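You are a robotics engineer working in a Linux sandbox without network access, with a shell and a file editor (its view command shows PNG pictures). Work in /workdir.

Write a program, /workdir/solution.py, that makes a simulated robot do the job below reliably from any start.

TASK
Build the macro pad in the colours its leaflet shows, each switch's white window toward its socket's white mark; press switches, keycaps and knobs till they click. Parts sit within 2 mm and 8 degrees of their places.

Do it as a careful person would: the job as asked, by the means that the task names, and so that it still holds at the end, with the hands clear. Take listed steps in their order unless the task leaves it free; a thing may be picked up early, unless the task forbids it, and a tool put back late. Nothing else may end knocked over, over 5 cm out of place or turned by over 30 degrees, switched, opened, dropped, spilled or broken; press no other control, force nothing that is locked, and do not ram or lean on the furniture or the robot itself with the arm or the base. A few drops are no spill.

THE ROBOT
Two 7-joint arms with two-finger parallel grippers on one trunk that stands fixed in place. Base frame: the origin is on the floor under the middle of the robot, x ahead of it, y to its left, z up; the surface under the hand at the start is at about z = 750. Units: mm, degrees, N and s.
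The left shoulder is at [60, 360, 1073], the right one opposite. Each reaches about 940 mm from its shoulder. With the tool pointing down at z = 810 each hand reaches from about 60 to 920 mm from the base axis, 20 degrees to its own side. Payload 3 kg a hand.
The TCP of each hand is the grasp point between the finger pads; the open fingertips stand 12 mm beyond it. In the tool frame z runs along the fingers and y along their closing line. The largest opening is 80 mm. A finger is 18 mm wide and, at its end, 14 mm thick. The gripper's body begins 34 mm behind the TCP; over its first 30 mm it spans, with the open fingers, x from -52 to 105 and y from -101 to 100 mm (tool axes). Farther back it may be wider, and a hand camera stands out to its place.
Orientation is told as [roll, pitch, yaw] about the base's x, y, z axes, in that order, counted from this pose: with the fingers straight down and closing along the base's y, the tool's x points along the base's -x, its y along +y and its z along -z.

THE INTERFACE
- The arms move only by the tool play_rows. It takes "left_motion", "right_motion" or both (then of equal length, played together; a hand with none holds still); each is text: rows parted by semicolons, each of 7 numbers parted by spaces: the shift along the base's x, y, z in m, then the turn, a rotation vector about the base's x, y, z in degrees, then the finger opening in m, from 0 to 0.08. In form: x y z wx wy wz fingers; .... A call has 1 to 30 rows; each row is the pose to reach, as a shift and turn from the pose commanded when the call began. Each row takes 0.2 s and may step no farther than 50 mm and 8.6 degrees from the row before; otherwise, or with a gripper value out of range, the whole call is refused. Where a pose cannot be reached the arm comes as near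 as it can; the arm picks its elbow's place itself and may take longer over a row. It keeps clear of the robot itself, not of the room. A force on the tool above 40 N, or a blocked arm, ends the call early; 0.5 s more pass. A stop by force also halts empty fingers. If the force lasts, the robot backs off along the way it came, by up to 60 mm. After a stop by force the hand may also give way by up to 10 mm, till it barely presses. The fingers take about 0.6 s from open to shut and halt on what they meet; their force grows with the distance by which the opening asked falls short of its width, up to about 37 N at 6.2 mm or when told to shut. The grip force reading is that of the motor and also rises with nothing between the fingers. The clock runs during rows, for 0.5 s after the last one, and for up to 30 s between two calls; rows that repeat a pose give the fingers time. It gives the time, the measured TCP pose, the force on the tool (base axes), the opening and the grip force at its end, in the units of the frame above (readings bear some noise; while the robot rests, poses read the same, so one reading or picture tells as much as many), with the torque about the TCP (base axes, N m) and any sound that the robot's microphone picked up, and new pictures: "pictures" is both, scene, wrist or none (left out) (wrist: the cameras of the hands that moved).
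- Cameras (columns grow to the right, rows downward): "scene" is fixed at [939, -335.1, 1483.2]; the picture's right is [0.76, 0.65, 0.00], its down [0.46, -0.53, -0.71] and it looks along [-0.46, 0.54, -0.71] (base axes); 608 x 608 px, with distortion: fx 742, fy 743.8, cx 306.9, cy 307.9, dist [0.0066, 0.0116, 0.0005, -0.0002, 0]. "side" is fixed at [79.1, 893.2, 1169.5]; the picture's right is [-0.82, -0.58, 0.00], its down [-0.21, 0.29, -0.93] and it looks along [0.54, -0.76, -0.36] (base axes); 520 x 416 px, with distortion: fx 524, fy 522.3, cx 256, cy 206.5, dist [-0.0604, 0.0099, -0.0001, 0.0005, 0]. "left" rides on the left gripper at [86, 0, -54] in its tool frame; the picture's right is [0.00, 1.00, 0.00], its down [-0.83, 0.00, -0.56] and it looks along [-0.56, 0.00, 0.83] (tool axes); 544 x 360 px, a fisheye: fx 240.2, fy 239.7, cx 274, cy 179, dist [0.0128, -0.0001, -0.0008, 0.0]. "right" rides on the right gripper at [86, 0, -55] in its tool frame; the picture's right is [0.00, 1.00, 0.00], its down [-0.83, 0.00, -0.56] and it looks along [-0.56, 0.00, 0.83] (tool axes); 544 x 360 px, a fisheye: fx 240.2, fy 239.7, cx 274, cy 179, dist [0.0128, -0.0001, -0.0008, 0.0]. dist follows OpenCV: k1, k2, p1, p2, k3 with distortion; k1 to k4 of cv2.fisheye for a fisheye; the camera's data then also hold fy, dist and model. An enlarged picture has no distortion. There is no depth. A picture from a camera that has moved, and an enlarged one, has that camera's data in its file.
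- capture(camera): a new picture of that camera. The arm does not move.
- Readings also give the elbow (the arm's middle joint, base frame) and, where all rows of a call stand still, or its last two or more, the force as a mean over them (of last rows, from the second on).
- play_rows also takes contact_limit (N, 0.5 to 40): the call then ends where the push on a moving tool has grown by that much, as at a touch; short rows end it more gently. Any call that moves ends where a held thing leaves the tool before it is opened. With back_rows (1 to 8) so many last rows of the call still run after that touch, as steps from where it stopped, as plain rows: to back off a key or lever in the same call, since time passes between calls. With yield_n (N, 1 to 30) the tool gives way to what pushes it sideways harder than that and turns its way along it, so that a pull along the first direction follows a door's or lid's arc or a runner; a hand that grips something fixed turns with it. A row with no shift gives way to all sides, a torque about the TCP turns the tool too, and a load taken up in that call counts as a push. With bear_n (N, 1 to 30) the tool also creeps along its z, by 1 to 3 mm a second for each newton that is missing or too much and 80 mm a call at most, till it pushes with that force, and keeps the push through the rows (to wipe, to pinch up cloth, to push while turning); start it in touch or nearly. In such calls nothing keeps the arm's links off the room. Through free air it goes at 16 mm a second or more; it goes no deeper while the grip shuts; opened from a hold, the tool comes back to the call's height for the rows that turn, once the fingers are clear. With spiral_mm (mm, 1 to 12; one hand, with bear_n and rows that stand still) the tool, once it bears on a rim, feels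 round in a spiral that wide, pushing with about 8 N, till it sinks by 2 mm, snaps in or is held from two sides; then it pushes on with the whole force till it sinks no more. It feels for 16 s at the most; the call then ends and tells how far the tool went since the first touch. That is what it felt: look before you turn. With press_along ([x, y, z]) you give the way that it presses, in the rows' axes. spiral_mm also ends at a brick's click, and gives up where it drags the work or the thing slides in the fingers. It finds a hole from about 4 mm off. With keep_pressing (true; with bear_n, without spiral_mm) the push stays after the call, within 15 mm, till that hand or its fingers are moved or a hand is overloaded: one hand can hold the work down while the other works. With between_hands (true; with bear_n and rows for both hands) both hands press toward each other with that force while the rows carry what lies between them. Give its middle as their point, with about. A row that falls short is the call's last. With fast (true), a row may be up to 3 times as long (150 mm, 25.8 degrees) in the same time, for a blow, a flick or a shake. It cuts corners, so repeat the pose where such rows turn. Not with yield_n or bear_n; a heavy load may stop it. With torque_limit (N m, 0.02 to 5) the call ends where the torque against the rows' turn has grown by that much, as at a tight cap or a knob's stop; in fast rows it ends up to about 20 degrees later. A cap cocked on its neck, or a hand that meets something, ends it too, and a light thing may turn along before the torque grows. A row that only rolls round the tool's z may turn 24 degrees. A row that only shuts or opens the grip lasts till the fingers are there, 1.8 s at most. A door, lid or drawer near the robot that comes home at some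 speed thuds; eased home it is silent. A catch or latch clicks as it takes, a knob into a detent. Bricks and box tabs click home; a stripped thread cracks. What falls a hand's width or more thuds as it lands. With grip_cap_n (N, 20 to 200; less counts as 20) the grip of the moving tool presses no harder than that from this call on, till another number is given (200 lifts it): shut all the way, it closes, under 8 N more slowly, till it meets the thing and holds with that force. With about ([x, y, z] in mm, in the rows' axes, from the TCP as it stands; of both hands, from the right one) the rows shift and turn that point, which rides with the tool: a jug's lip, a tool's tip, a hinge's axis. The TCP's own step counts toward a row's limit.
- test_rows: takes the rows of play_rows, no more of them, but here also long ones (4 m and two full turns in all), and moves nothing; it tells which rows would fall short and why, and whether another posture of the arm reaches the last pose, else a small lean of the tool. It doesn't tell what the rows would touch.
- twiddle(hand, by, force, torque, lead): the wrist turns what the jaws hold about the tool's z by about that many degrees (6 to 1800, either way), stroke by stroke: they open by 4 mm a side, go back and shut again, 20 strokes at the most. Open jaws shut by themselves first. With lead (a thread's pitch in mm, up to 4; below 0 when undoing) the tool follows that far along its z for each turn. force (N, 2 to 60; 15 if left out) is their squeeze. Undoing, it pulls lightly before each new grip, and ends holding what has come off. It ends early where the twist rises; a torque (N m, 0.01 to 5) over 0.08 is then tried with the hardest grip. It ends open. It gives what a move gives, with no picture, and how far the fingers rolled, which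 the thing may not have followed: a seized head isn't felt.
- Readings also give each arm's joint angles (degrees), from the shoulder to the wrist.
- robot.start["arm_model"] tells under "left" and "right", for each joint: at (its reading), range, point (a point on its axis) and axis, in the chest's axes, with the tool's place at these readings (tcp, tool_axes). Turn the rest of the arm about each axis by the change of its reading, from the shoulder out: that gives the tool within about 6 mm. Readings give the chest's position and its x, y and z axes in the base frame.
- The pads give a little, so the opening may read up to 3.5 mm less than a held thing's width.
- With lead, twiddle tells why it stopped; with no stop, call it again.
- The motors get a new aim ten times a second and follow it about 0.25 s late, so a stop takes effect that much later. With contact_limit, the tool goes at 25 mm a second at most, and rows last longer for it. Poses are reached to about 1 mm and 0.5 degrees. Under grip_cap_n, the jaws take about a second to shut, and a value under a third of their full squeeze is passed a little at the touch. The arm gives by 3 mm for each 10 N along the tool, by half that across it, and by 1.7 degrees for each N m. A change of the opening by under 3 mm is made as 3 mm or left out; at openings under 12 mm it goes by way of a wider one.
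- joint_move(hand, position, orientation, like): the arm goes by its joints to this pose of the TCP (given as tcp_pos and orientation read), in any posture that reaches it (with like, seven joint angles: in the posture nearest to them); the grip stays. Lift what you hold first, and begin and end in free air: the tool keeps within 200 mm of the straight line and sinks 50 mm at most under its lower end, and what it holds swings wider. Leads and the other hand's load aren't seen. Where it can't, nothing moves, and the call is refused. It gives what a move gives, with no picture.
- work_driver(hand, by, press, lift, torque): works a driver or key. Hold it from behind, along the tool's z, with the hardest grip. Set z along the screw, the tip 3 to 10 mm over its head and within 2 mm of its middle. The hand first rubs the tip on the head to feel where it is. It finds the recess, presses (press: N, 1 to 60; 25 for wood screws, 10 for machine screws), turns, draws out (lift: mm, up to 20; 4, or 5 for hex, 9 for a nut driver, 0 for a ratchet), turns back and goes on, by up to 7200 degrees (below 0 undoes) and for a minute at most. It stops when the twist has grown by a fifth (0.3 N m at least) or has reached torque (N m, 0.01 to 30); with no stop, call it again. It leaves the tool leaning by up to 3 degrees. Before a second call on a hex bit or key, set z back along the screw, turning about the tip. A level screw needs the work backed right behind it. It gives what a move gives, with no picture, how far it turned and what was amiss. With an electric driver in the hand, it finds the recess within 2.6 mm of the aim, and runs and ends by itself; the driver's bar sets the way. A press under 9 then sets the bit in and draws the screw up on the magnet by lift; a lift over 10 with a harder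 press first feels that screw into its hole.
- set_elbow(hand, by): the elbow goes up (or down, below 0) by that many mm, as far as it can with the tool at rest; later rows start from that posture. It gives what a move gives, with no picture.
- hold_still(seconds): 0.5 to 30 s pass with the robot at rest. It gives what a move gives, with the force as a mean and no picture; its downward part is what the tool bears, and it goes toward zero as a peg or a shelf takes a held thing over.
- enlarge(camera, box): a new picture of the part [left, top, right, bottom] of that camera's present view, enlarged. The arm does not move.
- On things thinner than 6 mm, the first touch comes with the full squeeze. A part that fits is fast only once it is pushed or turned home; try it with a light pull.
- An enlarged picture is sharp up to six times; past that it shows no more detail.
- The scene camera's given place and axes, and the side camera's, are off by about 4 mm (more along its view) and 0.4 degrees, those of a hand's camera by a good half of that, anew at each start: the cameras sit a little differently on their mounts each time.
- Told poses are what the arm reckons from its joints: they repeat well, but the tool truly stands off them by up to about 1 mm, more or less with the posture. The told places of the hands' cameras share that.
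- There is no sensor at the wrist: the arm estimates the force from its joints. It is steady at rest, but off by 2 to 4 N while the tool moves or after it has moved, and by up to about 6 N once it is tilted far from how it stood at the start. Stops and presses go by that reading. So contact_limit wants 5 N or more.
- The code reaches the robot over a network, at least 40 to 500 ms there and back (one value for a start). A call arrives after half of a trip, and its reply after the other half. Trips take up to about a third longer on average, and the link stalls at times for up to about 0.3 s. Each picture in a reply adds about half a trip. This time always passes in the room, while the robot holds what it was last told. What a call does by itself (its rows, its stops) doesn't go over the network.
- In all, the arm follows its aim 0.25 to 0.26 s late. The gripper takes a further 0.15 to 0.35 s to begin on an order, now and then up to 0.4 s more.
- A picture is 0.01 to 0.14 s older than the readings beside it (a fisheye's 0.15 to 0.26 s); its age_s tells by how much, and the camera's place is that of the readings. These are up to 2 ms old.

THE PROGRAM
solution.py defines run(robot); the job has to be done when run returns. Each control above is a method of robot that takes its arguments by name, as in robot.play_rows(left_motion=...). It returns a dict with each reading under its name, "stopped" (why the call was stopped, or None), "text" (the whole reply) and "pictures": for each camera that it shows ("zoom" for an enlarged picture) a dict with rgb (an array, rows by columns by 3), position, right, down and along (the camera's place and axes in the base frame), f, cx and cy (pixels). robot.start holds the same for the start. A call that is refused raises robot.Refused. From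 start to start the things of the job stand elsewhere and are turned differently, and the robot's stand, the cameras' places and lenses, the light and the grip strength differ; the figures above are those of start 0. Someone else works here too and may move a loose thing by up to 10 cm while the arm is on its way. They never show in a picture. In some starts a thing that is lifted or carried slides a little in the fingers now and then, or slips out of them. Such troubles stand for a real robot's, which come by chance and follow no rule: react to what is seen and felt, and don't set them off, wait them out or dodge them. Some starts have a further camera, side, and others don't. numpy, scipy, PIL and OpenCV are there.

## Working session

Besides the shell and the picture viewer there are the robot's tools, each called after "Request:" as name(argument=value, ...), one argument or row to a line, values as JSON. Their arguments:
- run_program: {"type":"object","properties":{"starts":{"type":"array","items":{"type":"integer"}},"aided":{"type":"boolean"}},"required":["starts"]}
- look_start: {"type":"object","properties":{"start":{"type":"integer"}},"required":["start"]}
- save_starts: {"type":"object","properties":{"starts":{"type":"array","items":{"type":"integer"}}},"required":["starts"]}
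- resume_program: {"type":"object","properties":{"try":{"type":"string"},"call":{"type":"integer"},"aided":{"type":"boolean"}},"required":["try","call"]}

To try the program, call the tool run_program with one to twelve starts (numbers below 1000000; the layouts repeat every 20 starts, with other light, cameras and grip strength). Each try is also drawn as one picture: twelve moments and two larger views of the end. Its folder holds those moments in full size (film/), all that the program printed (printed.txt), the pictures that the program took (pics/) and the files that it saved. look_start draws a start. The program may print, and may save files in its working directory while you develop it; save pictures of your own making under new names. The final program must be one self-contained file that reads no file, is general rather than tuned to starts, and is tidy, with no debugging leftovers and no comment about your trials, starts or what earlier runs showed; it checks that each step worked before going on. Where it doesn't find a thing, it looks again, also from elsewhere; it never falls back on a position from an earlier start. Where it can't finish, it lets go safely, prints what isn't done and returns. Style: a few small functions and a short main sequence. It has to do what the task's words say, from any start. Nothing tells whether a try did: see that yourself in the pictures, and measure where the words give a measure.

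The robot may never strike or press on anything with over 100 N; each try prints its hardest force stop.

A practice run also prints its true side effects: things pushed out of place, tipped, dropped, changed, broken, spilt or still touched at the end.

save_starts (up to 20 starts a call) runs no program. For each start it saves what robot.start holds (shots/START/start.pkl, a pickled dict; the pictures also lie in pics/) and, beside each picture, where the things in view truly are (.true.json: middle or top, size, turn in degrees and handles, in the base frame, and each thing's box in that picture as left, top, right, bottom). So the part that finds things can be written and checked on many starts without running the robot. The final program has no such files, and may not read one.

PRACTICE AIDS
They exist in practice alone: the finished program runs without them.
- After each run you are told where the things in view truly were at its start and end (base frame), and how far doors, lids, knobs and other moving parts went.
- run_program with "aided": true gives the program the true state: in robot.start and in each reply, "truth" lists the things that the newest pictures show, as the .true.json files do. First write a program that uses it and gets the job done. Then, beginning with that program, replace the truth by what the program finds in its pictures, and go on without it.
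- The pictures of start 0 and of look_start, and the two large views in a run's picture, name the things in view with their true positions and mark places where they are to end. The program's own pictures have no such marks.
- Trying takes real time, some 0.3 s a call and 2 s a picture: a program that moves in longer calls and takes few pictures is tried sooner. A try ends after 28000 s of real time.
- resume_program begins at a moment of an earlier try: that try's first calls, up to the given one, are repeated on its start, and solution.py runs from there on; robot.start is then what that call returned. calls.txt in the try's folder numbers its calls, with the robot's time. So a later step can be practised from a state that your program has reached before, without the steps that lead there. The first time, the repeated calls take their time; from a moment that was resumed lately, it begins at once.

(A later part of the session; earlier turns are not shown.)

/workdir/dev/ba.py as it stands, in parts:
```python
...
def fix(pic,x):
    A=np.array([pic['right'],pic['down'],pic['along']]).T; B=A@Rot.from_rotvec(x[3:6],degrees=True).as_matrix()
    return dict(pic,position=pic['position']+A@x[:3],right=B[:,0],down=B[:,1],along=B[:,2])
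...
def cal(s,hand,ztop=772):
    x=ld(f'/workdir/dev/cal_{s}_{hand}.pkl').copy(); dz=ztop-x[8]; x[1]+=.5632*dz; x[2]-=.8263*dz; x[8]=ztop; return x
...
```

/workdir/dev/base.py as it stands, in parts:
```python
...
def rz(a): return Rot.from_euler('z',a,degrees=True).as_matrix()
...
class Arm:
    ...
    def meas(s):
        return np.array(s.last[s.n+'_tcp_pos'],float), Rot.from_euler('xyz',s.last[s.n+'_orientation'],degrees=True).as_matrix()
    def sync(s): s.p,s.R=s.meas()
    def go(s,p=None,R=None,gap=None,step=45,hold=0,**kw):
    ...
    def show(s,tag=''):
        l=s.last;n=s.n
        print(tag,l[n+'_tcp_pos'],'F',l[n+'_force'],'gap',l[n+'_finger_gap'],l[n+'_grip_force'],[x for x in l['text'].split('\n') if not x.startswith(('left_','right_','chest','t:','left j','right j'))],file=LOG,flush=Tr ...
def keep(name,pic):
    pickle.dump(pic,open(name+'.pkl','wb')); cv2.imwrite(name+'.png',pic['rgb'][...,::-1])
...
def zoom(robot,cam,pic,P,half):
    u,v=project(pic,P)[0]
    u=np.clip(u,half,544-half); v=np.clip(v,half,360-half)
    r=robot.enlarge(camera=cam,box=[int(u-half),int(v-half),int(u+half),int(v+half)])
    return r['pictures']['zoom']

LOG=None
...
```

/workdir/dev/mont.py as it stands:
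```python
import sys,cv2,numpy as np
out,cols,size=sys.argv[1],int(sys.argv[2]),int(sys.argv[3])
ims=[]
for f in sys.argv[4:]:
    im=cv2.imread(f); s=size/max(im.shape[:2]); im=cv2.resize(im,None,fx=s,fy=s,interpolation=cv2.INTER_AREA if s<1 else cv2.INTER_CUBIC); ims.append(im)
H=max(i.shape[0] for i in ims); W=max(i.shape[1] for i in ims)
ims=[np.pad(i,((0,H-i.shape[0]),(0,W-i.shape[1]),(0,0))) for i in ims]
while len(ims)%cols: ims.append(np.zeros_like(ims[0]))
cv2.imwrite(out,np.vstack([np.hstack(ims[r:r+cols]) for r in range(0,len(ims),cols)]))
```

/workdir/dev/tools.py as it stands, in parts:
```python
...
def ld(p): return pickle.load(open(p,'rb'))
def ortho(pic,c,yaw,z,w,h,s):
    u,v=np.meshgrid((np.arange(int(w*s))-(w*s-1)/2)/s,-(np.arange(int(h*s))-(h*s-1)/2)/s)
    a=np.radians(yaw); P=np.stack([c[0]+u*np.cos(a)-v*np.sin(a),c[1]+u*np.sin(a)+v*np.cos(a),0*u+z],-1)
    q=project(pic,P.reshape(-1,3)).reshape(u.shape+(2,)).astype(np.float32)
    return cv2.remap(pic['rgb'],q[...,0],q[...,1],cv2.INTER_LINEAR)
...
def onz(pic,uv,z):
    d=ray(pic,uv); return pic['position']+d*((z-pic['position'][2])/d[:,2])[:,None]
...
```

View /workdir/dev/m.png

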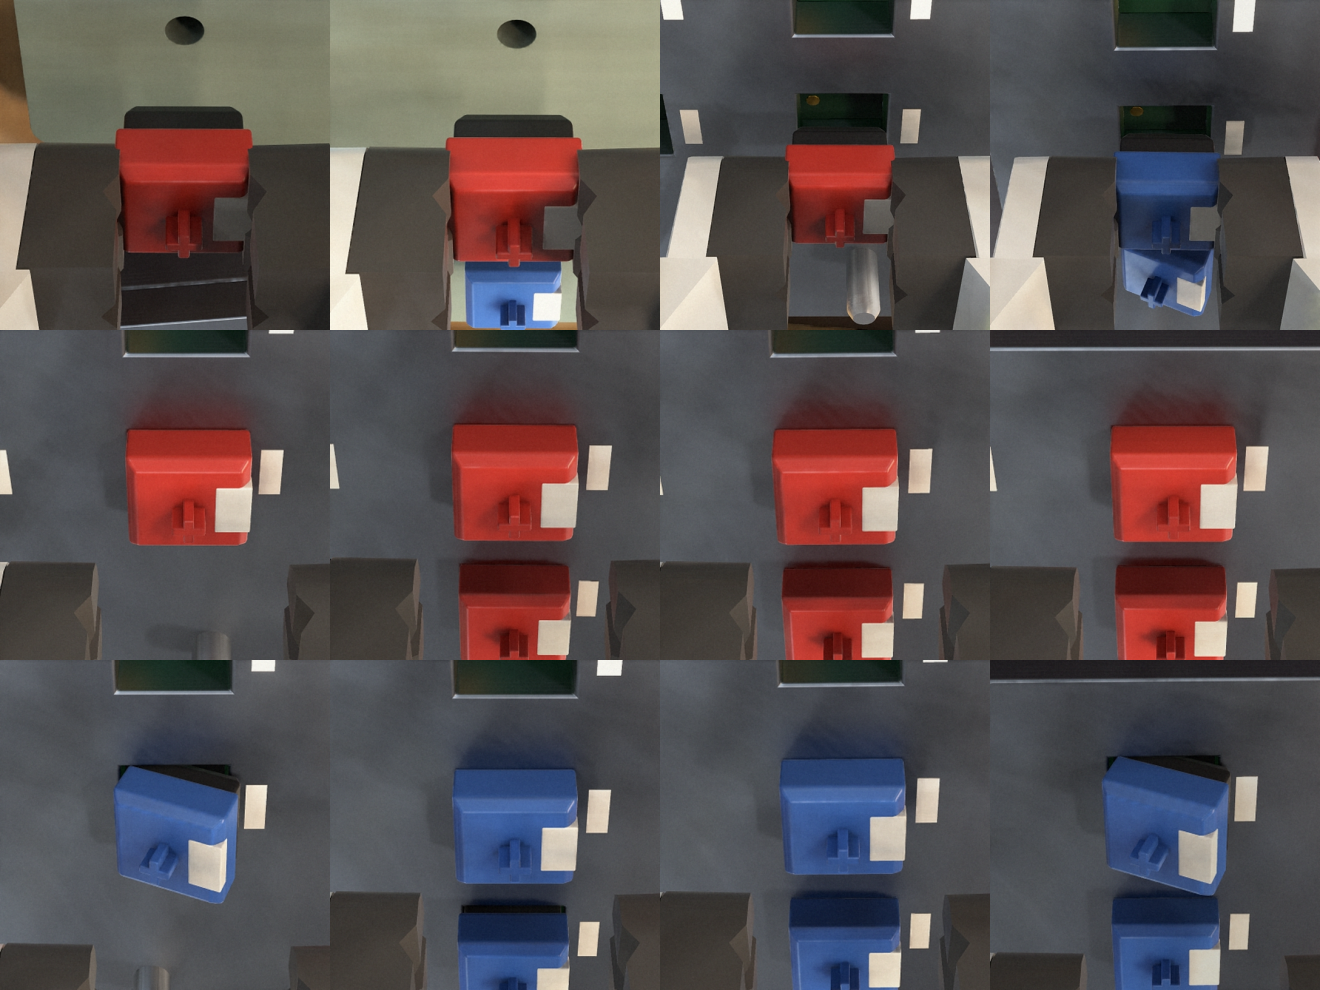

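```bash
cd /workdir; tail -3 runs/006_start0/calls.txt; sed -i "s/if not x.startswith(('left_','right_','chest','t:','left j','right j'))\]/if not x.startswith(('left_','right_','chest','t:','left j','right j','stops so'))]/; s/\[x for x in l\['text'\]/[x[:40] for x in l['text']/" dev/base.py; cat dev/base.py > solution.py; cat >> solution.py <<'E'
def run(robot):
    global LOG; LOG=open('log.txt','w')
    L=Arm(robot,'left'); L.go([450,400,1000],rz(0)); A=Arm(robot,'right'); A.last=L.last; A.sync()
    c=np.array([560.6,204.9,772.7]); cy=-81.5
    jobs=[((569,14),(-60,18),(0,0)),((621,-35),(-33,18),(.6,0)),((569,-84),(-6,18),(0,.6)),((621,63),(21,18),(1.2,0)),((569,63),(-33,-18),(0,-1.2)),((621,14),(-6,-18),(-2,0)),((569,-133),(58,22),(0,0)),((621,-133),(58,-22),(1,0))]
    A.go([569,14,900])
    for k,(p,s,off) in enumerate(jobs):
        p=np.array([*p,787.5]); s=c+rz(cy)@[s[0]+off[0],s[1]+off[1],0]
        A.go(p+[0,0,40],rz(0),gap=32); A.go(p+[0,0,3]); e=p-A.meas()[0]; A.go(A.p+e); A.show('--- %d %s at pick'%(k,off))
        A.go(gap=0); A.show('shut'); A.go(A.p+[0,0,35],pictures='wrist'); A.show('lift'); pic=A.last['pictures']['right']
        if k in(0,6): keep('held%d'%k,zoom(robot,'right',pic,A.p+[0,0,-10],40))
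        A.go(s+[0,0,55],rz(cy+180)); A.go(s+[0,0,34]); A.go(A.p+(s+[0,0,29]-A.meas()[0]),pictures='wrist'); pic=A.last['pictures']['right']; A.show('hover %s'%(A.meas()[0]-s).round(1))
        if k in(0,6): keep('hover%d'%k,zoom(robot,'right',pic,A.p+[0,0,-16],50))
        A.go(A.p+(s+[0,0,10]-A.meas()[0]),step=2,contact_limit=5); A.show('touch %s'%(A.meas()[0]-s).round(1))
        for f in(10,18,28):
            A.go(A.p+[0,0,-18],step=1.5,contact_limit=f); A.show('press %d %s'%(f,(A.meas()[0]-s).round(1)))
            if 'snap' in A.last['text']: break
        A.go(gap=23.5,hold=2); A.show('open'); A.go(A.p+[0,0,30],pictures='wrist'); pic=A.last['pictures']['right']; A.show('up')
        keep('done%d'%k,zoom(robot,'right',pic,s+[0,0,10],45))
E
```

```text
115 165.4 s play_rows
116 166.8 s play_rows
117 167.0 s enlarge
```

Request:
resume_program(
  try="runs/006_start0",
  call=116,
)

```text
start 0: the program ran to its end; ended at 370 s after 126 calls; force stops 4, the hardest at 125 N; side effects: none; picture: runs/007_start0/film.png
truly, at the start (base frame, mm): macro pad case middle [561.0, 205.0, 767.0], turned -82.0 degrees; red key switch middle [621.0, 530.0, 788.0], turned -90.0 degrees; white keycap middle [569.0, 14.0, 779.0], turned -90.0 degrees; red key switch middle [569.0, 480.0, 788.0], turned -90.0 degrees; yellow keycap middle [621.0, -35.0, 779.0], turned -90.0 degrees; red key switch middle [621.0, 430.0, 788.0], turned -90.0 degrees; orange keycap middle [569.0, -84.0, 779.0], turned -90.0 degrees; red key switch middle [569.0, 380.0, 788.0], turned -90.0 degrees; pink keycap middle [621.0, 63.0, 779.0], turned -90.0 degrees; blue key switch middle [569.0, 530.0, 788.0], turned -90.0 degrees; green keycap middle [621.0, -84.0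, 779.0], turned -90.0 degrees; blue key switch middle [621.0, 480.0, 788.0], turned -90.0 degrees; teal keycap middle [569.0, 63.0, 779.0], turned -90.0 degrees; blue key switch middle [569.0, 430.0, 788.0], turned -90.0 degrees; purple keycap middle [621.0, 14.0, 779.0], turned -90.0 degrees; blue key switch middle [621.0, 380.0, 788.0], turned -90.0 degrees
truly, at the end (base frame, mm): macro pad case middle [561.0, 204.0, 767.0], turned -83.0 degrees; red key switch middle [572.0, 266.0, 774.0], turned -82.0 degrees; white keycap middle [570.0, 254.0, 782.0], turned 8.0 degrees; red key switch middle [575.0, 240.0, 774.0], turned -83.0 degrees; yellow keycap middle [575.0, 239.0, 785.0], turned 8.0 degrees; red key switch middle [578.0, 213.0, 774.0], turned -82.0 degrees; orange keycap middle [578.0, 213.0, 786.0], turned 8.0 degrees; red key switch middle [582.0, 186.0, 774.0], turned -83.0 degrees; pink keycap middle [582.0, 186.0, 784.0], turned 8.0 degrees; blue key switch middle [535.0, 261.0, 775.0], turned -83.0 degrees; green keycap middle [627.0, -86.0, 779.0], turned -90.0 degrees; blue key switch middle [539.0, 235.0, 774.0], turned -83.0 degrees; teal keycap middle [528.0, 238.0, 782.0], turned 5.0 degrees; blue key switch middle [543.0, 208.0, 774.0], turned -83.0 degrees; purple keycap middle [542.0, 218.0, 783.0], turned 7.0 degrees; blue key switch middle [546.0, 181.0, 775.0], turned -83.0 degrees
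```

```bash
cd /workdir/runs/007_start0; cat log.txt | sed "s/'stopped in row [0-9]* (right hand): the[^']*'/STOP/" | cut -c1-200; python3 ../../dev/mont.py ../../dev/m.png 4 330 held0.png held6.png hover0.png hover6.png done?.png
```

```text
--- 0 (0, 0) at pick [569.2, 14.3, 787.6] F [-1.0, -0.6, 1.4] gap 32.0 0.2 []
shut [569.1, 14.3, 787.6] F [-1.1, -0.6, 1.6] gap 17.3 37.3 []
lift [568.9, 13.9, 822.5] F [-0.8, -0.2, 0.2] gap 17.3 36.7 []
hover [-2.6 -2.3 34.1] [566.9, 264.6, 806.8] F [-0.5, -1.0, 1.1] gap 17.1 37.2 ['right hand out of reach, approached as f']
touch [-2.6 -3.  23.6] [566.9, 263.9, 796.3] F [0.2, -1.1, 1.4] gap 17.3 37.2 ['right hand out of reach, approached as f']
press 10 [-2.2 -2.9 23.6] [567.3, 264.0, 796.3] F [0.3, -1.3, 1.9] gap 17.1 37.3 [STOP]
press 18 [-1.9 -2.1 23.4] [567.6, 264.8, 796.1] F [-0.1, -1.7, 2.1] gap 17.3 37.1 [STOP]
press 28 [-1.9 -2.8 23.3] [567.6, 264.1, 796.0] F [0.9, -0.8, 4.3] gap 17.3 36.8 [STOP]
open [566.8, 263.6, 796.0] F [0.4, -0.6, 2.1] gap 23.2 0.1 []
up [566.9, 263.8, 825.6] F [-0.4, -0.6, 1.6] gap 23.2 0.1 []
--- 1 (0.6, 0) at pick [621.0, -34.6, 788.1] F [1.0, -0.5, 1.6] gap 32.2 0.0 []
shut [621.0, -34.7, 788.0] F [1.0, -0.6, 2.2] gap 17.1 37.3 []
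lift [620.7, -34.8, 823.3] F [-0.2, -1.3, 0.2] gap 17.1 36.9 []
hover [ 0.3 -0.4 27.8] [573.9, 239.2, 800.5] F [0.0, -0.8, 1.9] gap 16.6 36.9 []
touch [ 1.  -0.3 25.1] [574.6, 239.3, 797.8] F [-0.3, -0.5, 2.3] gap 16.6 37.0 [STOP]
press 10 [ 1.2 -0.  25.1] [574.8, 239.6, 797.8] F [-0.6, -0.8, 2.3] gap 16.6 37.4 [STOP]
press 18 [ 1.3 -0.2 25. ] [574.9, 239.4, 797.7] F [-0.5, -1.1, 3.6] gap 16.6 37.0 [STOP]
press 28 [ 1.3  0.1 23.2] [574.9, 239.7, 795.9] F [0.4, 0.3, 2.7] gap 16.6 37.3 ['heard: snap', STOP]
open [574.0, 239.0, 795.7] F [1.0, -0.4, 0.6] gap 23.6 0.1 []
up [574.0, 238.9, 825.1] F [-0.8, -1.2, 0.3] gap 23.6 0.2 []
--- 2 (0, 0.6) at pick [568.8, -84.9, 787.1] F [-1.0, -0.6, 1.1] gap 32.6 0.0 []
shut [568.8, -85.0, 787.2] F [-0.9, -0.6, 1.1] gap 17.3 36.9 []
lift [568.9, -85.3, 821.2] F [-0.1, -0.3, -0.5] gap 17.3 36.6 []
hover [-1.1  0.9 29.1] [577.0, 214.5, 801.8] F [-0.1, -1.4, 1.4] gap 17.1 37.2 []
touch [ 0.4 -0.5 21.2] [578.5, 213.1, 793.9] F [-1.0, -0.2, 1.6] gap 17.1 37.1 [STOP]
press 10 [ 0.6 -0.5 21.2] [578.7, 213.1, 793.9] F [-0.9, -0.3, 1.7] gap 17.1 37.1 [STOP]
press 18 [ 0.6 -0.5 21.2] [578.7, 213.1, 793.9] F [-1.8, -0.7, 1.4] gap 17.1 37.4 [STOP]
press 28 [ 0.6 -0.5 21.3] [578.7, 213.1, 794.0] F [-1.0, -0.7, 1.4] gap 17.1 36.6 [STOP]
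open [578.7, 212.8, 793.0] F [-0.5, -0.5, 1.4] gap 23.0 0.1 []
up [578.2, 213.0, 822.5] F [0.0, -0.6, 1.7] gap 23.0 0.0 []
--- 3 (1.2, 0) at pick [620.9, 64.2, 792.5] F [-6.8, -1.1, 16.0] gap 32.2 0.0 []
shut [623.2, 63.3, 793.0] F [-1.6, -0.4, 15.1] gap 16.4 37.9 []
lift [620.1, 61.6, 818.3] F [0.1, -1.3, 0.4] gap 16.4 37.0 []
hover [-0.4 -0.1 29. ] [581.3, 185.5, 801.7] F [-0.1, -0.7, 1.5] gap 16.4 37.3 []
touch [ 0.1 -0.  26.9] [581.8, 185.6, 799.6] F [-1.1, -0.6, 1.7] gap 16.4 37.0 [STOP]
press 10 [ 0.6  0.3 26.9] [582.3, 185.9, 799.6] F [-0.7, -0.8, 1.4] gap 16.4 36.9 [STOP]
press 18 [ 0.7 -0.  26.7] [582.4, 185.6, 799.4] F [-0.7, -0.7, 2.5] gap 16.4 36.8 [STOP]
press 28 [ 0.3  0.4 23.5] [582.0, 186.0, 796.2] F [-0.2, -1.3, 2.2] gap 16.6 37.7 ['heard: snap', STOP]
open [581.5, 185.6, 795.9] F [-0.5, -0.6, 1.3] gap 23.6 0.0 []
up [582.0, 185.6, 826.1] F [0.1, -0.6, 0.6] gap 23.6 0.0 []
--- 4 (0, -1.2) at pick [569.5, 63.7, 792.7] F [-5.8, -5.1, 17.3] gap 32.0 0.0 []
shut [571.0, 64.5, 792.9] F [-1.1, -1.0, 15.2] gap 16.4 37.2 []
lift [568.9, 62.6, 819.8] F [0.2, -0.7, 0.6] gap 16.4 37.0 []
hover [-0.4 -0.6 29.3] [536.3, 234.1, 802.0] F [0.1, -0.9, 3.2] gap 16.4 36.8 []
touch [-0.2 -0.5 29.1] [536.5, 234.2, 801.8] F [0.0, -0.6, 2.4] gap 16.4 36.9 [STOP]
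press 10 [ 0.2 -0.1 28.9] [536.9, 234.6, 801.6] F [0.5, -0.6, 1.5] gap 16.4 36.7 [STOP]
press 18 [ 0.1  0.3 28.6] [536.8, 235.0, 801.3] F [0.8, -0.8, 1.3] gap 16.4 37.1 [STOP]
press 28 [-0.2  0.2 27.5] [536.5, 234.9, 800.2] F [-0.1, 0.0, 3.2] gap 16.6 36.8 [STOP]
open [535.8, 234.6, 799.2] F [0.4, 0.5, 1.5] gap 23.6 0.0 []
up [536.4, 233.9, 829.6] F [-0.1, -1.2, 0.0] gap 23.6 0.0 []
--- 5 (-2, 0) at pick [621.0, 13.8, 787.7] F [-0.3, -1.5, 2.8] gap 32.6 0.1 []
shut [620.9, 13.8, 787.8] F [-0.2, -1.6, 2.9] gap 17.3 36.7 []
lift [621.6, 13.8, 822.2] F [-0.3, -1.3, -0.5] gap 17.3 37.1 []
hover [-0.3  0.2 28.7] [541.3, 210.4, 801.4] F [0.2, -1.7, 1.1] gap 17.3 36.9 []
touch [-0.3  0.1 23.9] [541.3, 210.3, 796.6] F [-0.3, -0.9, 1.7] gap 17.1 37.0 [STOP]
press 10 [-0.2  0.1 23.9] [541.4, 210.3, 796.6] F [-0.6, -1.1, 1.8] gap 17.1 36.7 [STOP]
press 18 [-0.1  0.2 23.9] [541.5, 210.4, 796.6] F [-0.3, -0.4, 1.0] gap 17.1 36.6 [STOP]
press 28 [-0.   0.7 23.3] [541.6, 210.9, 796.0] F [-0.7, -0.8, 2.8] gap 17.3 37.4 [STOP]
open [541.0, 209.8, 795.8] F [-0.2, -1.0, 1.6] gap 23.0 0.1 []
up [541.1, 210.1, 824.8] F [0.8, -1.4, 0.1] gap 23.0 0.1 []
--- 6 (0, 0) at pick [569.4, -133.3, 801.7] F [-11.0, -7.2, 35.5] gap 32.9 2.9 []
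shut [573.0, -134.8, 802.4] F [-4.1, -3.8, 13.4] gap 7.7 1.4 [STOP]
lift [572.7, -134.0, 835.8] F [0.0, -0.9, 0.1] gap 0.0 26.6 []
hover [-0.6 -0.2 27.6] [590.3, 150.6, 800.3] F [1.0, -1.4, 2.4] gap 0.0 26.6 []
touch [-0.2  0.  24.1] [590.7, 150.8, 796.8] F [0.6, -1.0, 2.7] gap 0.0 26.3 [STOP]
press 10 [ 0.3  0.5 24.1] [591.2, 151.3, 796.8] F [0.3, -1.3, 2.2] gap 0.0 25.9 [STOP]
press 18 [ 0.1  0.5 24.1] [591.0, 151.3, 796.8] F [-0.5, -1.2, 2.4] gap 0.0 26.1 [STOP]
press 28 [ 0.2  0.7 24.3] [591.1, 151.5, 797.0] F [-0.2, -1.0, 1.9] gap 0.0 26.2 [STOP]
open [590.4, 150.7, 796.6] F [-0.1, -0.8, 1.3] gap 23.9 0.1 []
up [590.1, 150.3, 826.2] F [-0.8, -0.9, 0.3] gap 23.9 0.0 []
--- 7 (1, 0) at pick [621.1, -133.0, 787.1] F [-0.8, -1.2, 1.6] gap 32.0 0.1 []
shut [621.1, -133.1, 787.1] F [-0.6, -1.4, 1.7] gap 21.2 37.1 []
lift [620.8, -133.5, 821.7] F [0.5, -0.7, -0.6] gap 21.2 37.2 []
hover [ 0.2 -0.4 28.7] [547.8, 142.9, 801.4] F [-0.2, -1.3, 1.3] gap 21.2 37.2 []
touch [ 0.9  0.3 24.8] [548.5, 143.6, 797.5] F [0.3, -0.5, 1.0] gap 21.2 37.5 [STOP]
press 10 [ 0.9  0.4 24.7] [548.5, 143.7, 797.4] F [-0.3, 0.2, 1.1] gap 21.2 37.8 [STOP]
press 18 [ 0.3  0.4 24.2] [547.9, 143.7, 796.9] F [0.3, 0.8, 0.4] gap 21.2 37.0 [STOP]
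press 28 [ 0.4  2.7 13. ] [548.0, 146.0, 785.7] F [-1.8, 1.7, 13.5] gap 21.2 36.9 []
open [548.1, 146.1, 785.6] F [-0.2, -0.5, 2.0] gap 23.9 0.0 []
up [548.1, 143.2, 809.1] F [0.2, -0.8, -0.4] gap 23.9 0.0 []
```

View /workdir/dev/m.png

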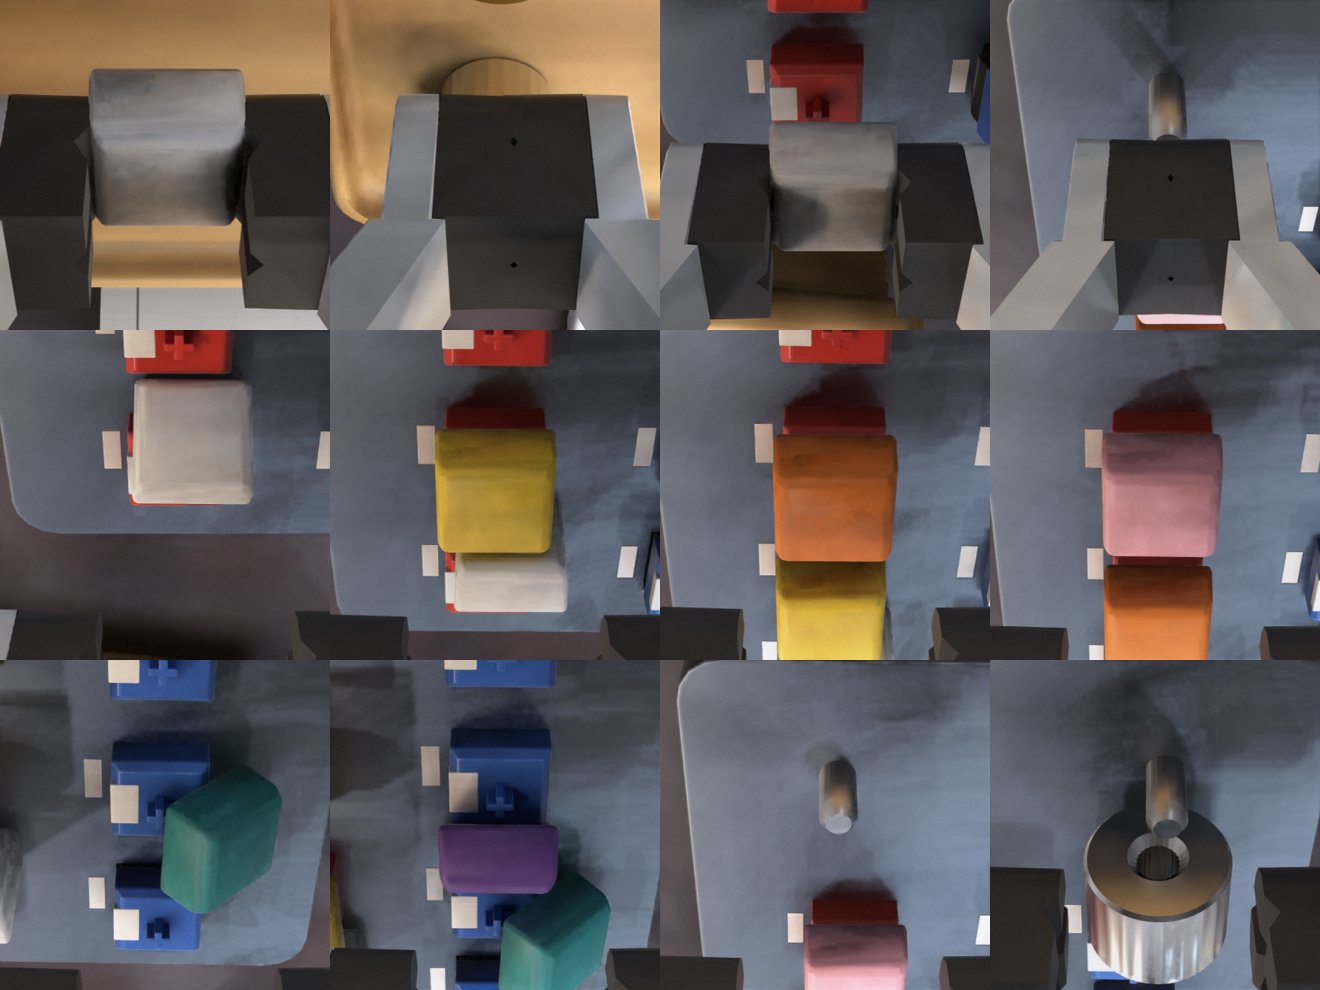

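```bash
cd /workdir; cat > dev/layouts.py <<'E'
import json,glob,numpy as np
def truth(i):
    th={}
    for f in glob.glob(f'/workdir/shots/{i%20}/pics/*.true.json'):
        for t in json.load(open(f))['things']: th[(t['name'],tuple(t['centre']))]=t
    return list(th.values())
if __name__=='__main__':
  for i in range(20):
    T=truth(i); c=[t for t in T if 'case' in t['name']][0]; a=np.radians(c['yaw']); R=np.array([[np.cos(a),-np.sin(a)],[np.sin(a),np.cos(a)]])
    S=np.array([[x,y] for x in(-60,21) for y in(-18,18)])@R.T+c['centre'][:2]; K=np.array([[58,22],[58,-22]])@R.T+c['centre'][:2]
    sw=np.array([t['centre'][:2] for t in T if 'switch' in t['name']]); cp=np.array([t['centre'][:2] for t in T if 'cap' in t['name']])
    g=np.array([t['centre'][:2] for t in T if 'green' in t['name']][0]); kn=g+[0,-49]
    d=lambda P,s:int(np.linalg.norm(np.atleast_2d(P)-[60,360*s],axis=1).max())
    print(i,c['centre'][:2],c['yaw'],'sw',sw.min(0),sw.max(0),'cap',cp.min(0),cp.max(0),'| L: sw',d(sw,1),'sock',d(S,1),'cap',d(cp,1),'knob',d(kn,1),'| R: sock',d(S,-1),'shaft',d(K,-1),'cap',d(cp,-1),sorted({t['yaw'] for t in T if t is not c}))
E
python3 dev/layouts.py | sed 's/\.0//g; s/\. / /g; s/\.\]/]/g'; python3 - <<'E'
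import cv2,numpy as np,sys
sys.path.insert(0,'/workdir/dev')
from tools import *
a=ld('/workdir/runs/003_start0/a_leaf.pkl'); b=ld('/workdir/runs/004_start0/b_case.pkl'); c=ld('/workdir/shots/0/start.pkl')['pictures']
from ba import *
x=cal(0,'left',772.7); z=fix(ld('/workdir/runs/003_start0/a_leafz.pkl'),x)
print(onz(z,np.array([[544-60,544-333],[544-478,544-333]]),752))
im=np.hstack([ortho(fix(c['right'],cal(0,'right',772.7)),(595,-35),-90,780,330,200,2.5),ortho(fix(c['left'],x),(595,455),-90,780,260,200,2.5)])
cv2.imwrite('/workdir/dev/m.png',im[...,::-1])
E
```

```text
0 [561, 205] -82 sw [569 380] [621 530] cap [569 -84] [621  63] | L: sw 586 sock 549 cap 715 knob 746 | R: sock 808 shaft 736 cap 702 [-90]
1 [513, 109] 112 sw [519 280] [571 430] cap [ 519 -184] [571 -37] | L: sw 517 sock 576 cap 746 knob 782 | R: sock 677 shaft 697 cap 604 [-90]
2 [612, 36] -1 sw [619 230] [671 380] cap [ 623 -230] [675 -83] | L: sw 624 sock 667 cap 852 knob 886 | R: sock 706 shaft 739 cap 674 [-90]
3 [580, 100] 79 sw [569 280] [621 430] cap [ 574 -202] [628 -55] | L: sw 566 sock 617 cap 799 knob 834 | R: sock 721 shaft 753 cap 642 [-90, -89]
4 [533, 191] -167 sw [569 380] [621 530] cap [569 -84] [621  63] | L: sw 586 sock 562 cap 715 knob 746 | R: sock 785 shaft 694 cap 702 [-90]
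5 [613, 219] -104 sw [619 380] [671 530] cap [619 -84] [671  63] | L: sw 634 sock 591 cap 755 knob 785 | R: sock 861 shaft 762 cap 743 [-90]
6 [531, 139] 163 sw [569 280] [621 430] cap [ 569 -184] [621 -37] | L: sw 566 sock 582 cap 781 knob 816 | R: sock 730 shaft 682 cap 647 [-90]
7 [507, 134] -37 sw [519 280] [571 430] cap [ 519 -184] [571 -37] | L: sw 517 sock 524 cap 746 knob 782 | R: sock 686 shaft 695 cap 604 [-90]
8 [492, 81] -106 sw [519 230] [571 380] cap [ 519 -234] [571 -87] | L: sw 527 sock 537 cap 783 knob 821 | R: sock 678 shaft 578 cap 579 [-90]
9 [537, 80] 86 sw [569 230] [621 380] cap [ 569 -234] [621 -87] | L: sw 575 sock 597 cap 817 knob 853 | R: sock 676 shaft 706 cap 623 [-90]
10 [462, 126] -61 sw [519 286] [572 436] cap [ 519 -184] [571 -37] | L: sw 517 sock 492 cap 746 knob 782 | R: sock 671 shaft 633 cap 604 [-90]
11 [500, 233] 77 sw [519 380] [571 530] cap [519 -84] [571  63] | L: sw 538 sock 482 cap 676 knob 710 | R: sock 764 shaft 800 cap 663 [-90]
12 [548, 160] -42 sw [572 362] [627 513] cap [ 569 -134] [621  13] | L: sw 584 sock 553 cap 747 knob 780 | R: sock 732 shaft 738 cap 673 [-90, -89]
13 [586, 37] -19 sw [623 230] [677 381] cap [ 619 -234] [671 -87] | L: sw 628 sock 641 cap 852 knob 887 | R: sock 685 shaft 710 cap 669 [-91, -90]
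14 [551, 32] -103 sw [519 180] [571 330] cap [ 519 -284] [ 571 -137] | L: sw 541 sock 614 cap 822 knob 861 | R: sock 686 shaft 598 cap 557 [-90]
15 [513, 130] 140 sw [519 280] [571 430] cap [ 522 -194] [574 -47] | L: sw 517 sock 570 cap 755 knob 792 | R: sock 690 shaft 689 cap 601 [-90]
16 [466, 1] 75 sw [521 173] [578 325] cap [ 519 -284] [ 571 -137] | L: sw 550 sock 586 cap 822 knob 861 | R: sock 570 shaft 603 cap 557 [-90, -88]
17 [488, 122] -38 sw [519 280] [571 430] cap [ 519 -184] [571 -37] | L: sw 517 sock 513 cap 746 knob 782 | R: sock 664 shaft 672 cap 604 [-90]
18 [509, 0] -147 sw [521 190] [575 341] cap [ 519 -284] [ 571 -137] | L: sw 542 sock 613 cap 822 knob 861 | R: sock 637 shaft 520 cap 557 [-90, -89]
19 [478, 166] 125 sw [522 339] [576 489] cap [ 519 -134] [571  13] | L: sw 529 sock 521 cap 710 knob 745 | R: sock 695 shaft 711 cap 632 [-90, -89]
[[690.18 411.66 752.  ]
 [686.96   5.03 752.  ]]
```

View /workdir/dev/m.png

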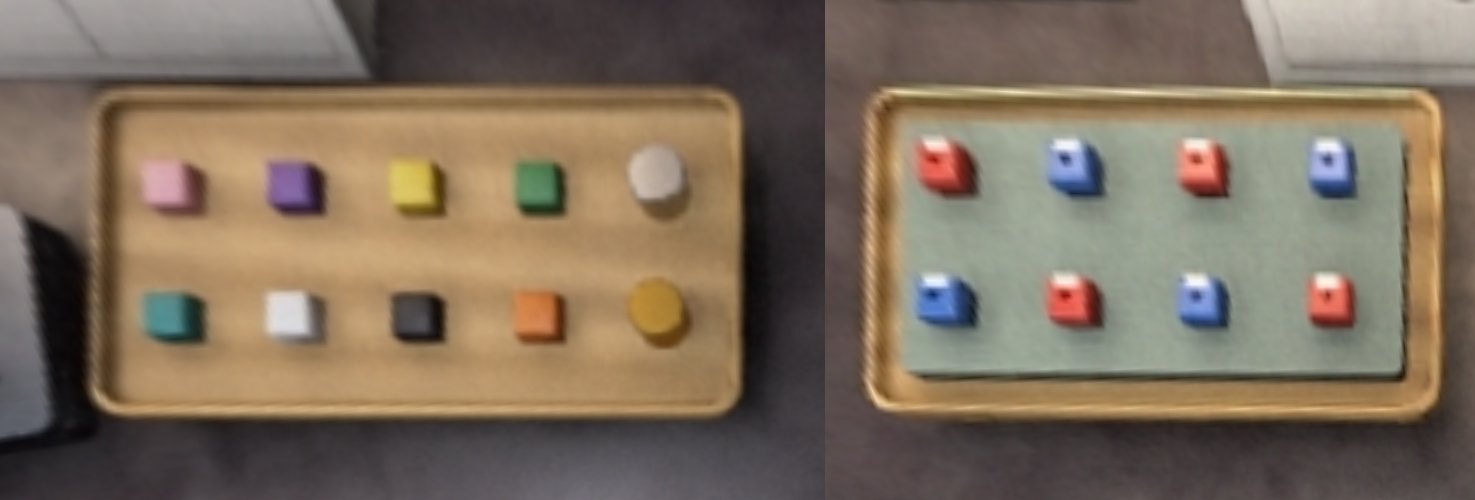

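```bash
cd /workdir; cat > dev/core.py <<'E'
import cv2
import numpy as np
from scipy.ndimage import gaussian_filter1d, maximum_filter
from scipy.optimize import least_squares, linear_sum_assignment
from scipy.spatial.transform import Rotation


def pose(xyz=(0, 0, 0), yaw=0, pitch=0, roll=0):
    frame = np.eye(4)
    frame[:3, :3] = Rotation.from_euler("xyz", [roll, pitch, yaw], degrees=True).as_matrix()
    frame[:3, 3] = xyz
    return frame


def apply(frame, points):
    return np.asarray(points, float) @ frame[:3, :3].T + frame[:3, 3]


def yaw_of(frame):
    return np.degrees(np.arctan2(frame[1, 0], frame[0, 0]))


def wrap(angle, middle=0):
    return (angle - middle + 180) % 360 - 180 + middle


def camera_pose(picture):
    frame = np.eye(4)
    frame[:3] = np.array([picture[key] for key in ("right", "down", "along", "position")]).T
    return frame


class View:
    def __init__(self, picture, correction):
        self.rgb = picture["rgb"].astype(np.float32)
        self.focal, self.centre = picture["f"], np.array([picture["cx"], picture["cy"]])
        self.told = camera_pose(picture)
        self.pose = self.told @ correction

    def pixels(self, points, camera=None):
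        local = apply(np.linalg.inv(self.pose if camera is None else camera), points)
        return self.centre + self.focal * local[..., :2] / np.maximum(local[..., 2:], 1)

    def colours(self, pixels):
        flat = pixels.reshape(-1, pixels.shape[-2], 2).astype(np.float32)
        found = cv2.remap(self.rgb, flat, None, cv2.INTER_LINEAR, borderMode=cv2.BORDER_REPLICATE)
        return found.reshape(pixels.shape[:-1] + (3,))


class Hand:
    def __init__(self, robot, name):
        self.robot, self.name, self.side = robot, name, 1 if name == "left" else -1
        self.reply, self.opening, self.correction = robot.start, 80, np.eye(4)
        self.lens = robot.start["pictures"][name]
        self.mount = np.linalg.inv(self.pose) @ camera_pose(self.lens)
        self.aim = self.pose

    @property
    def pose(self):
        roll, pitch, yaw = self.reply[self.name + "_orientation"]
        return pose(self.reply[self.name + "_tcp_pos"], yaw, pitch, roll)

    @property
    def gap(self):
        return self.reply[self.name + "_finger_gap"]

    def move(self, target=None, opening=None, step=40, rest=1, **options):
        target = self.aim if target is None else target
        self.opening = self.opening if opening is None else opening
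        shift = target[:3, 3] - self.aim[:3, 3]
        turn = Rotation.from_matrix(target[:3, :3] @ self.aim[:3, :3].T).as_rotvec(degrees=True)
        count = int(max(np.linalg.norm(shift) / step, np.linalg.norm(turn) / 8)) + 1
        shares = np.minimum(np.arange(1, count + rest + 1) / count, 1)
        rows = [[*share * shift / 1000, *share * turn, self.opening / 1000] for share in shares]
        motion = "; ".join(" ".join(f"{value:.6f}" for value in row) for row in rows)
        self.reply = self.robot.play_rows(**{self.name + "_motion": motion}, **options)
        arrived = not self.reply["stopped"] and np.linalg.norm((self.pose - target)[:3, 3]) < 2.5
        self.aim = target if arrived else self.pose
        return arrived

    def look(self, points):
        local = apply(np.linalg.inv(self.pose @ self.mount @ self.correction), points)
        off_axis = np.linalg.norm(local[:, :2], axis=1, keepdims=True)
        angle = np.arctan2(off_axis, local[:, 2:])
        radius = angle if self.lens.get("model") == "fisheye" else np.tan(np.minimum(angle, 1.3))
        pixels = [self.lens["cx"], self.lens["cy"]] + self.lens["f"] * radius * local[:, :2] / off_axis
        size = np.array(self.lens["rgb"].shape[1::-1])
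        low, high = np.clip(pixels.min(0), 0, size - 40), np.clip(pixels.max(0), 40, size)
        box = [int(value) for value in (*low, *np.maximum(high, low + 40))]
        return View(self.robot.enlarge(camera=self.name, box=box)["pictures"]["zoom"], self.correction)


def box_corners(frame, half_x, half_y, low=0, high=0):
    return apply(frame, [[x, y, z] for x in (-half_x, half_x) for y in (-half_y, half_y) for z in (low, high)])
E
cat dev/core.py > solution.py; cat >> solution.py <<'E'
import pickle
def run(robot):
    T=robot.start['truth']; c=[t for t in T if 'case' in t['name']][0]; case=pose([*c['centre'][:2],772.7],c['yaw']); cx,cy=c['centre'][:2]
    L,R=Hand(robot,'left'),Hand(robot,'right'); D={'truth':T}
    def keep(k,h,pts):
        v=h.look(pts); D[k]=dict(rgb=v.rgb.astype(np.uint8),focal=v.focal,centre=v.centre,told=v.told,tool=h.pose,q=h.reply[h.name+'_joint angles'])
    R.move(pose([420,-450,1020]))
    for k,y in enumerate((380,110,-160)):
        h=L if k<2 else R
        if k==2: L.move(pose([420,450,1020]))
        h.move(pose([560,y,1030],0,20)); keep('survey%d'%k,h,box_corners(pose([560,y,780]),170,170))
        if k==1:
            h.move(pose([480,y,990],0,-25)); keep('leaflet_far',h,box_corners(pose([690,y,850]),60,300,-100,100))
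            h.move(pose([cx-20,cy,930],0,-30)); keep('leaflet',h,box_corners(pose([cx+190,cy,860]),0,240,-130,130))
    for h in (R,L):
        s=h.side; mid=apply(case,[-10,0,0])
        if h is L: R.move(pose([420,-450,1020]))
        if np.hypot(cx-60,cy-360*s)>740: continue
        h.move(pose(mid+[0,0,120]))
        for k,(yaw,pitch,off,z) in enumerate([(45*s,0,0,70),(0,30,20,110),(0,-15,-40,60),(-45*s,0,0,70),(-90*s,0,0,70),(-125*s,0,0,70),(-90*s,25,30,100)]):
            h.move(pose(mid,yaw)@pose([off,0,z],0,pitch),rest=2); keep('cal_%s%d'%(h.name,k),h,box_corners(case@pose([-20,2,0]),55,36))
        yaw=wrap(c['yaw']*2,-90*s)/2; spot=pose(apply(case,[42,0,0]),yaw)
        h.move(spot@pose([0,0,35]),opening=0,rest=2); h.move(spot@pose([0,0,20])); h.move(spot@pose([0,0,6]),step=1,contact_limit=6); D['touch_'+h.name]=h.pose[2,3]-12
        h.move(spot@pose([0,0,80]),opening=30)
        if h is R:
            g=[t for t in T if 'green' in t['name']][0]['centre']; o=[t for t in T if 'orange' in t['name']][0]['centre']
            parts=[('silver',[g[0],g[1]-49,774]),('gold',[o[0],o[1]-49,774]),('orange',[*o[:2],774]),('black',[o[0],o[1]+49,774]),('white',[o[0],o[1]+98,774]),('yellow',[g[0],g[1]+49,774])]
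        else:
            parts=[(n,[*[t for t in T if n+' key switch' in t['name']][0]['centre'][:2],786.5]) for n in('red','blue')]
        for n,p in parts:
            P=pose(p,-90*s)
            h.move(P@pose([55,0,55]),rest=2); keep(n+'_top',h,box_corners(P,25,25,0,12))
            h.move(P@pose([0,0,38]),rest=2); keep(n+'_near',h,box_corners(P,20,20,0,12)); D[n]=P
        h.move(P@pose([0,0,150]))
    pickle.dump(D,open('data.pkl','wb'))
E
```

```text
(no output)
```

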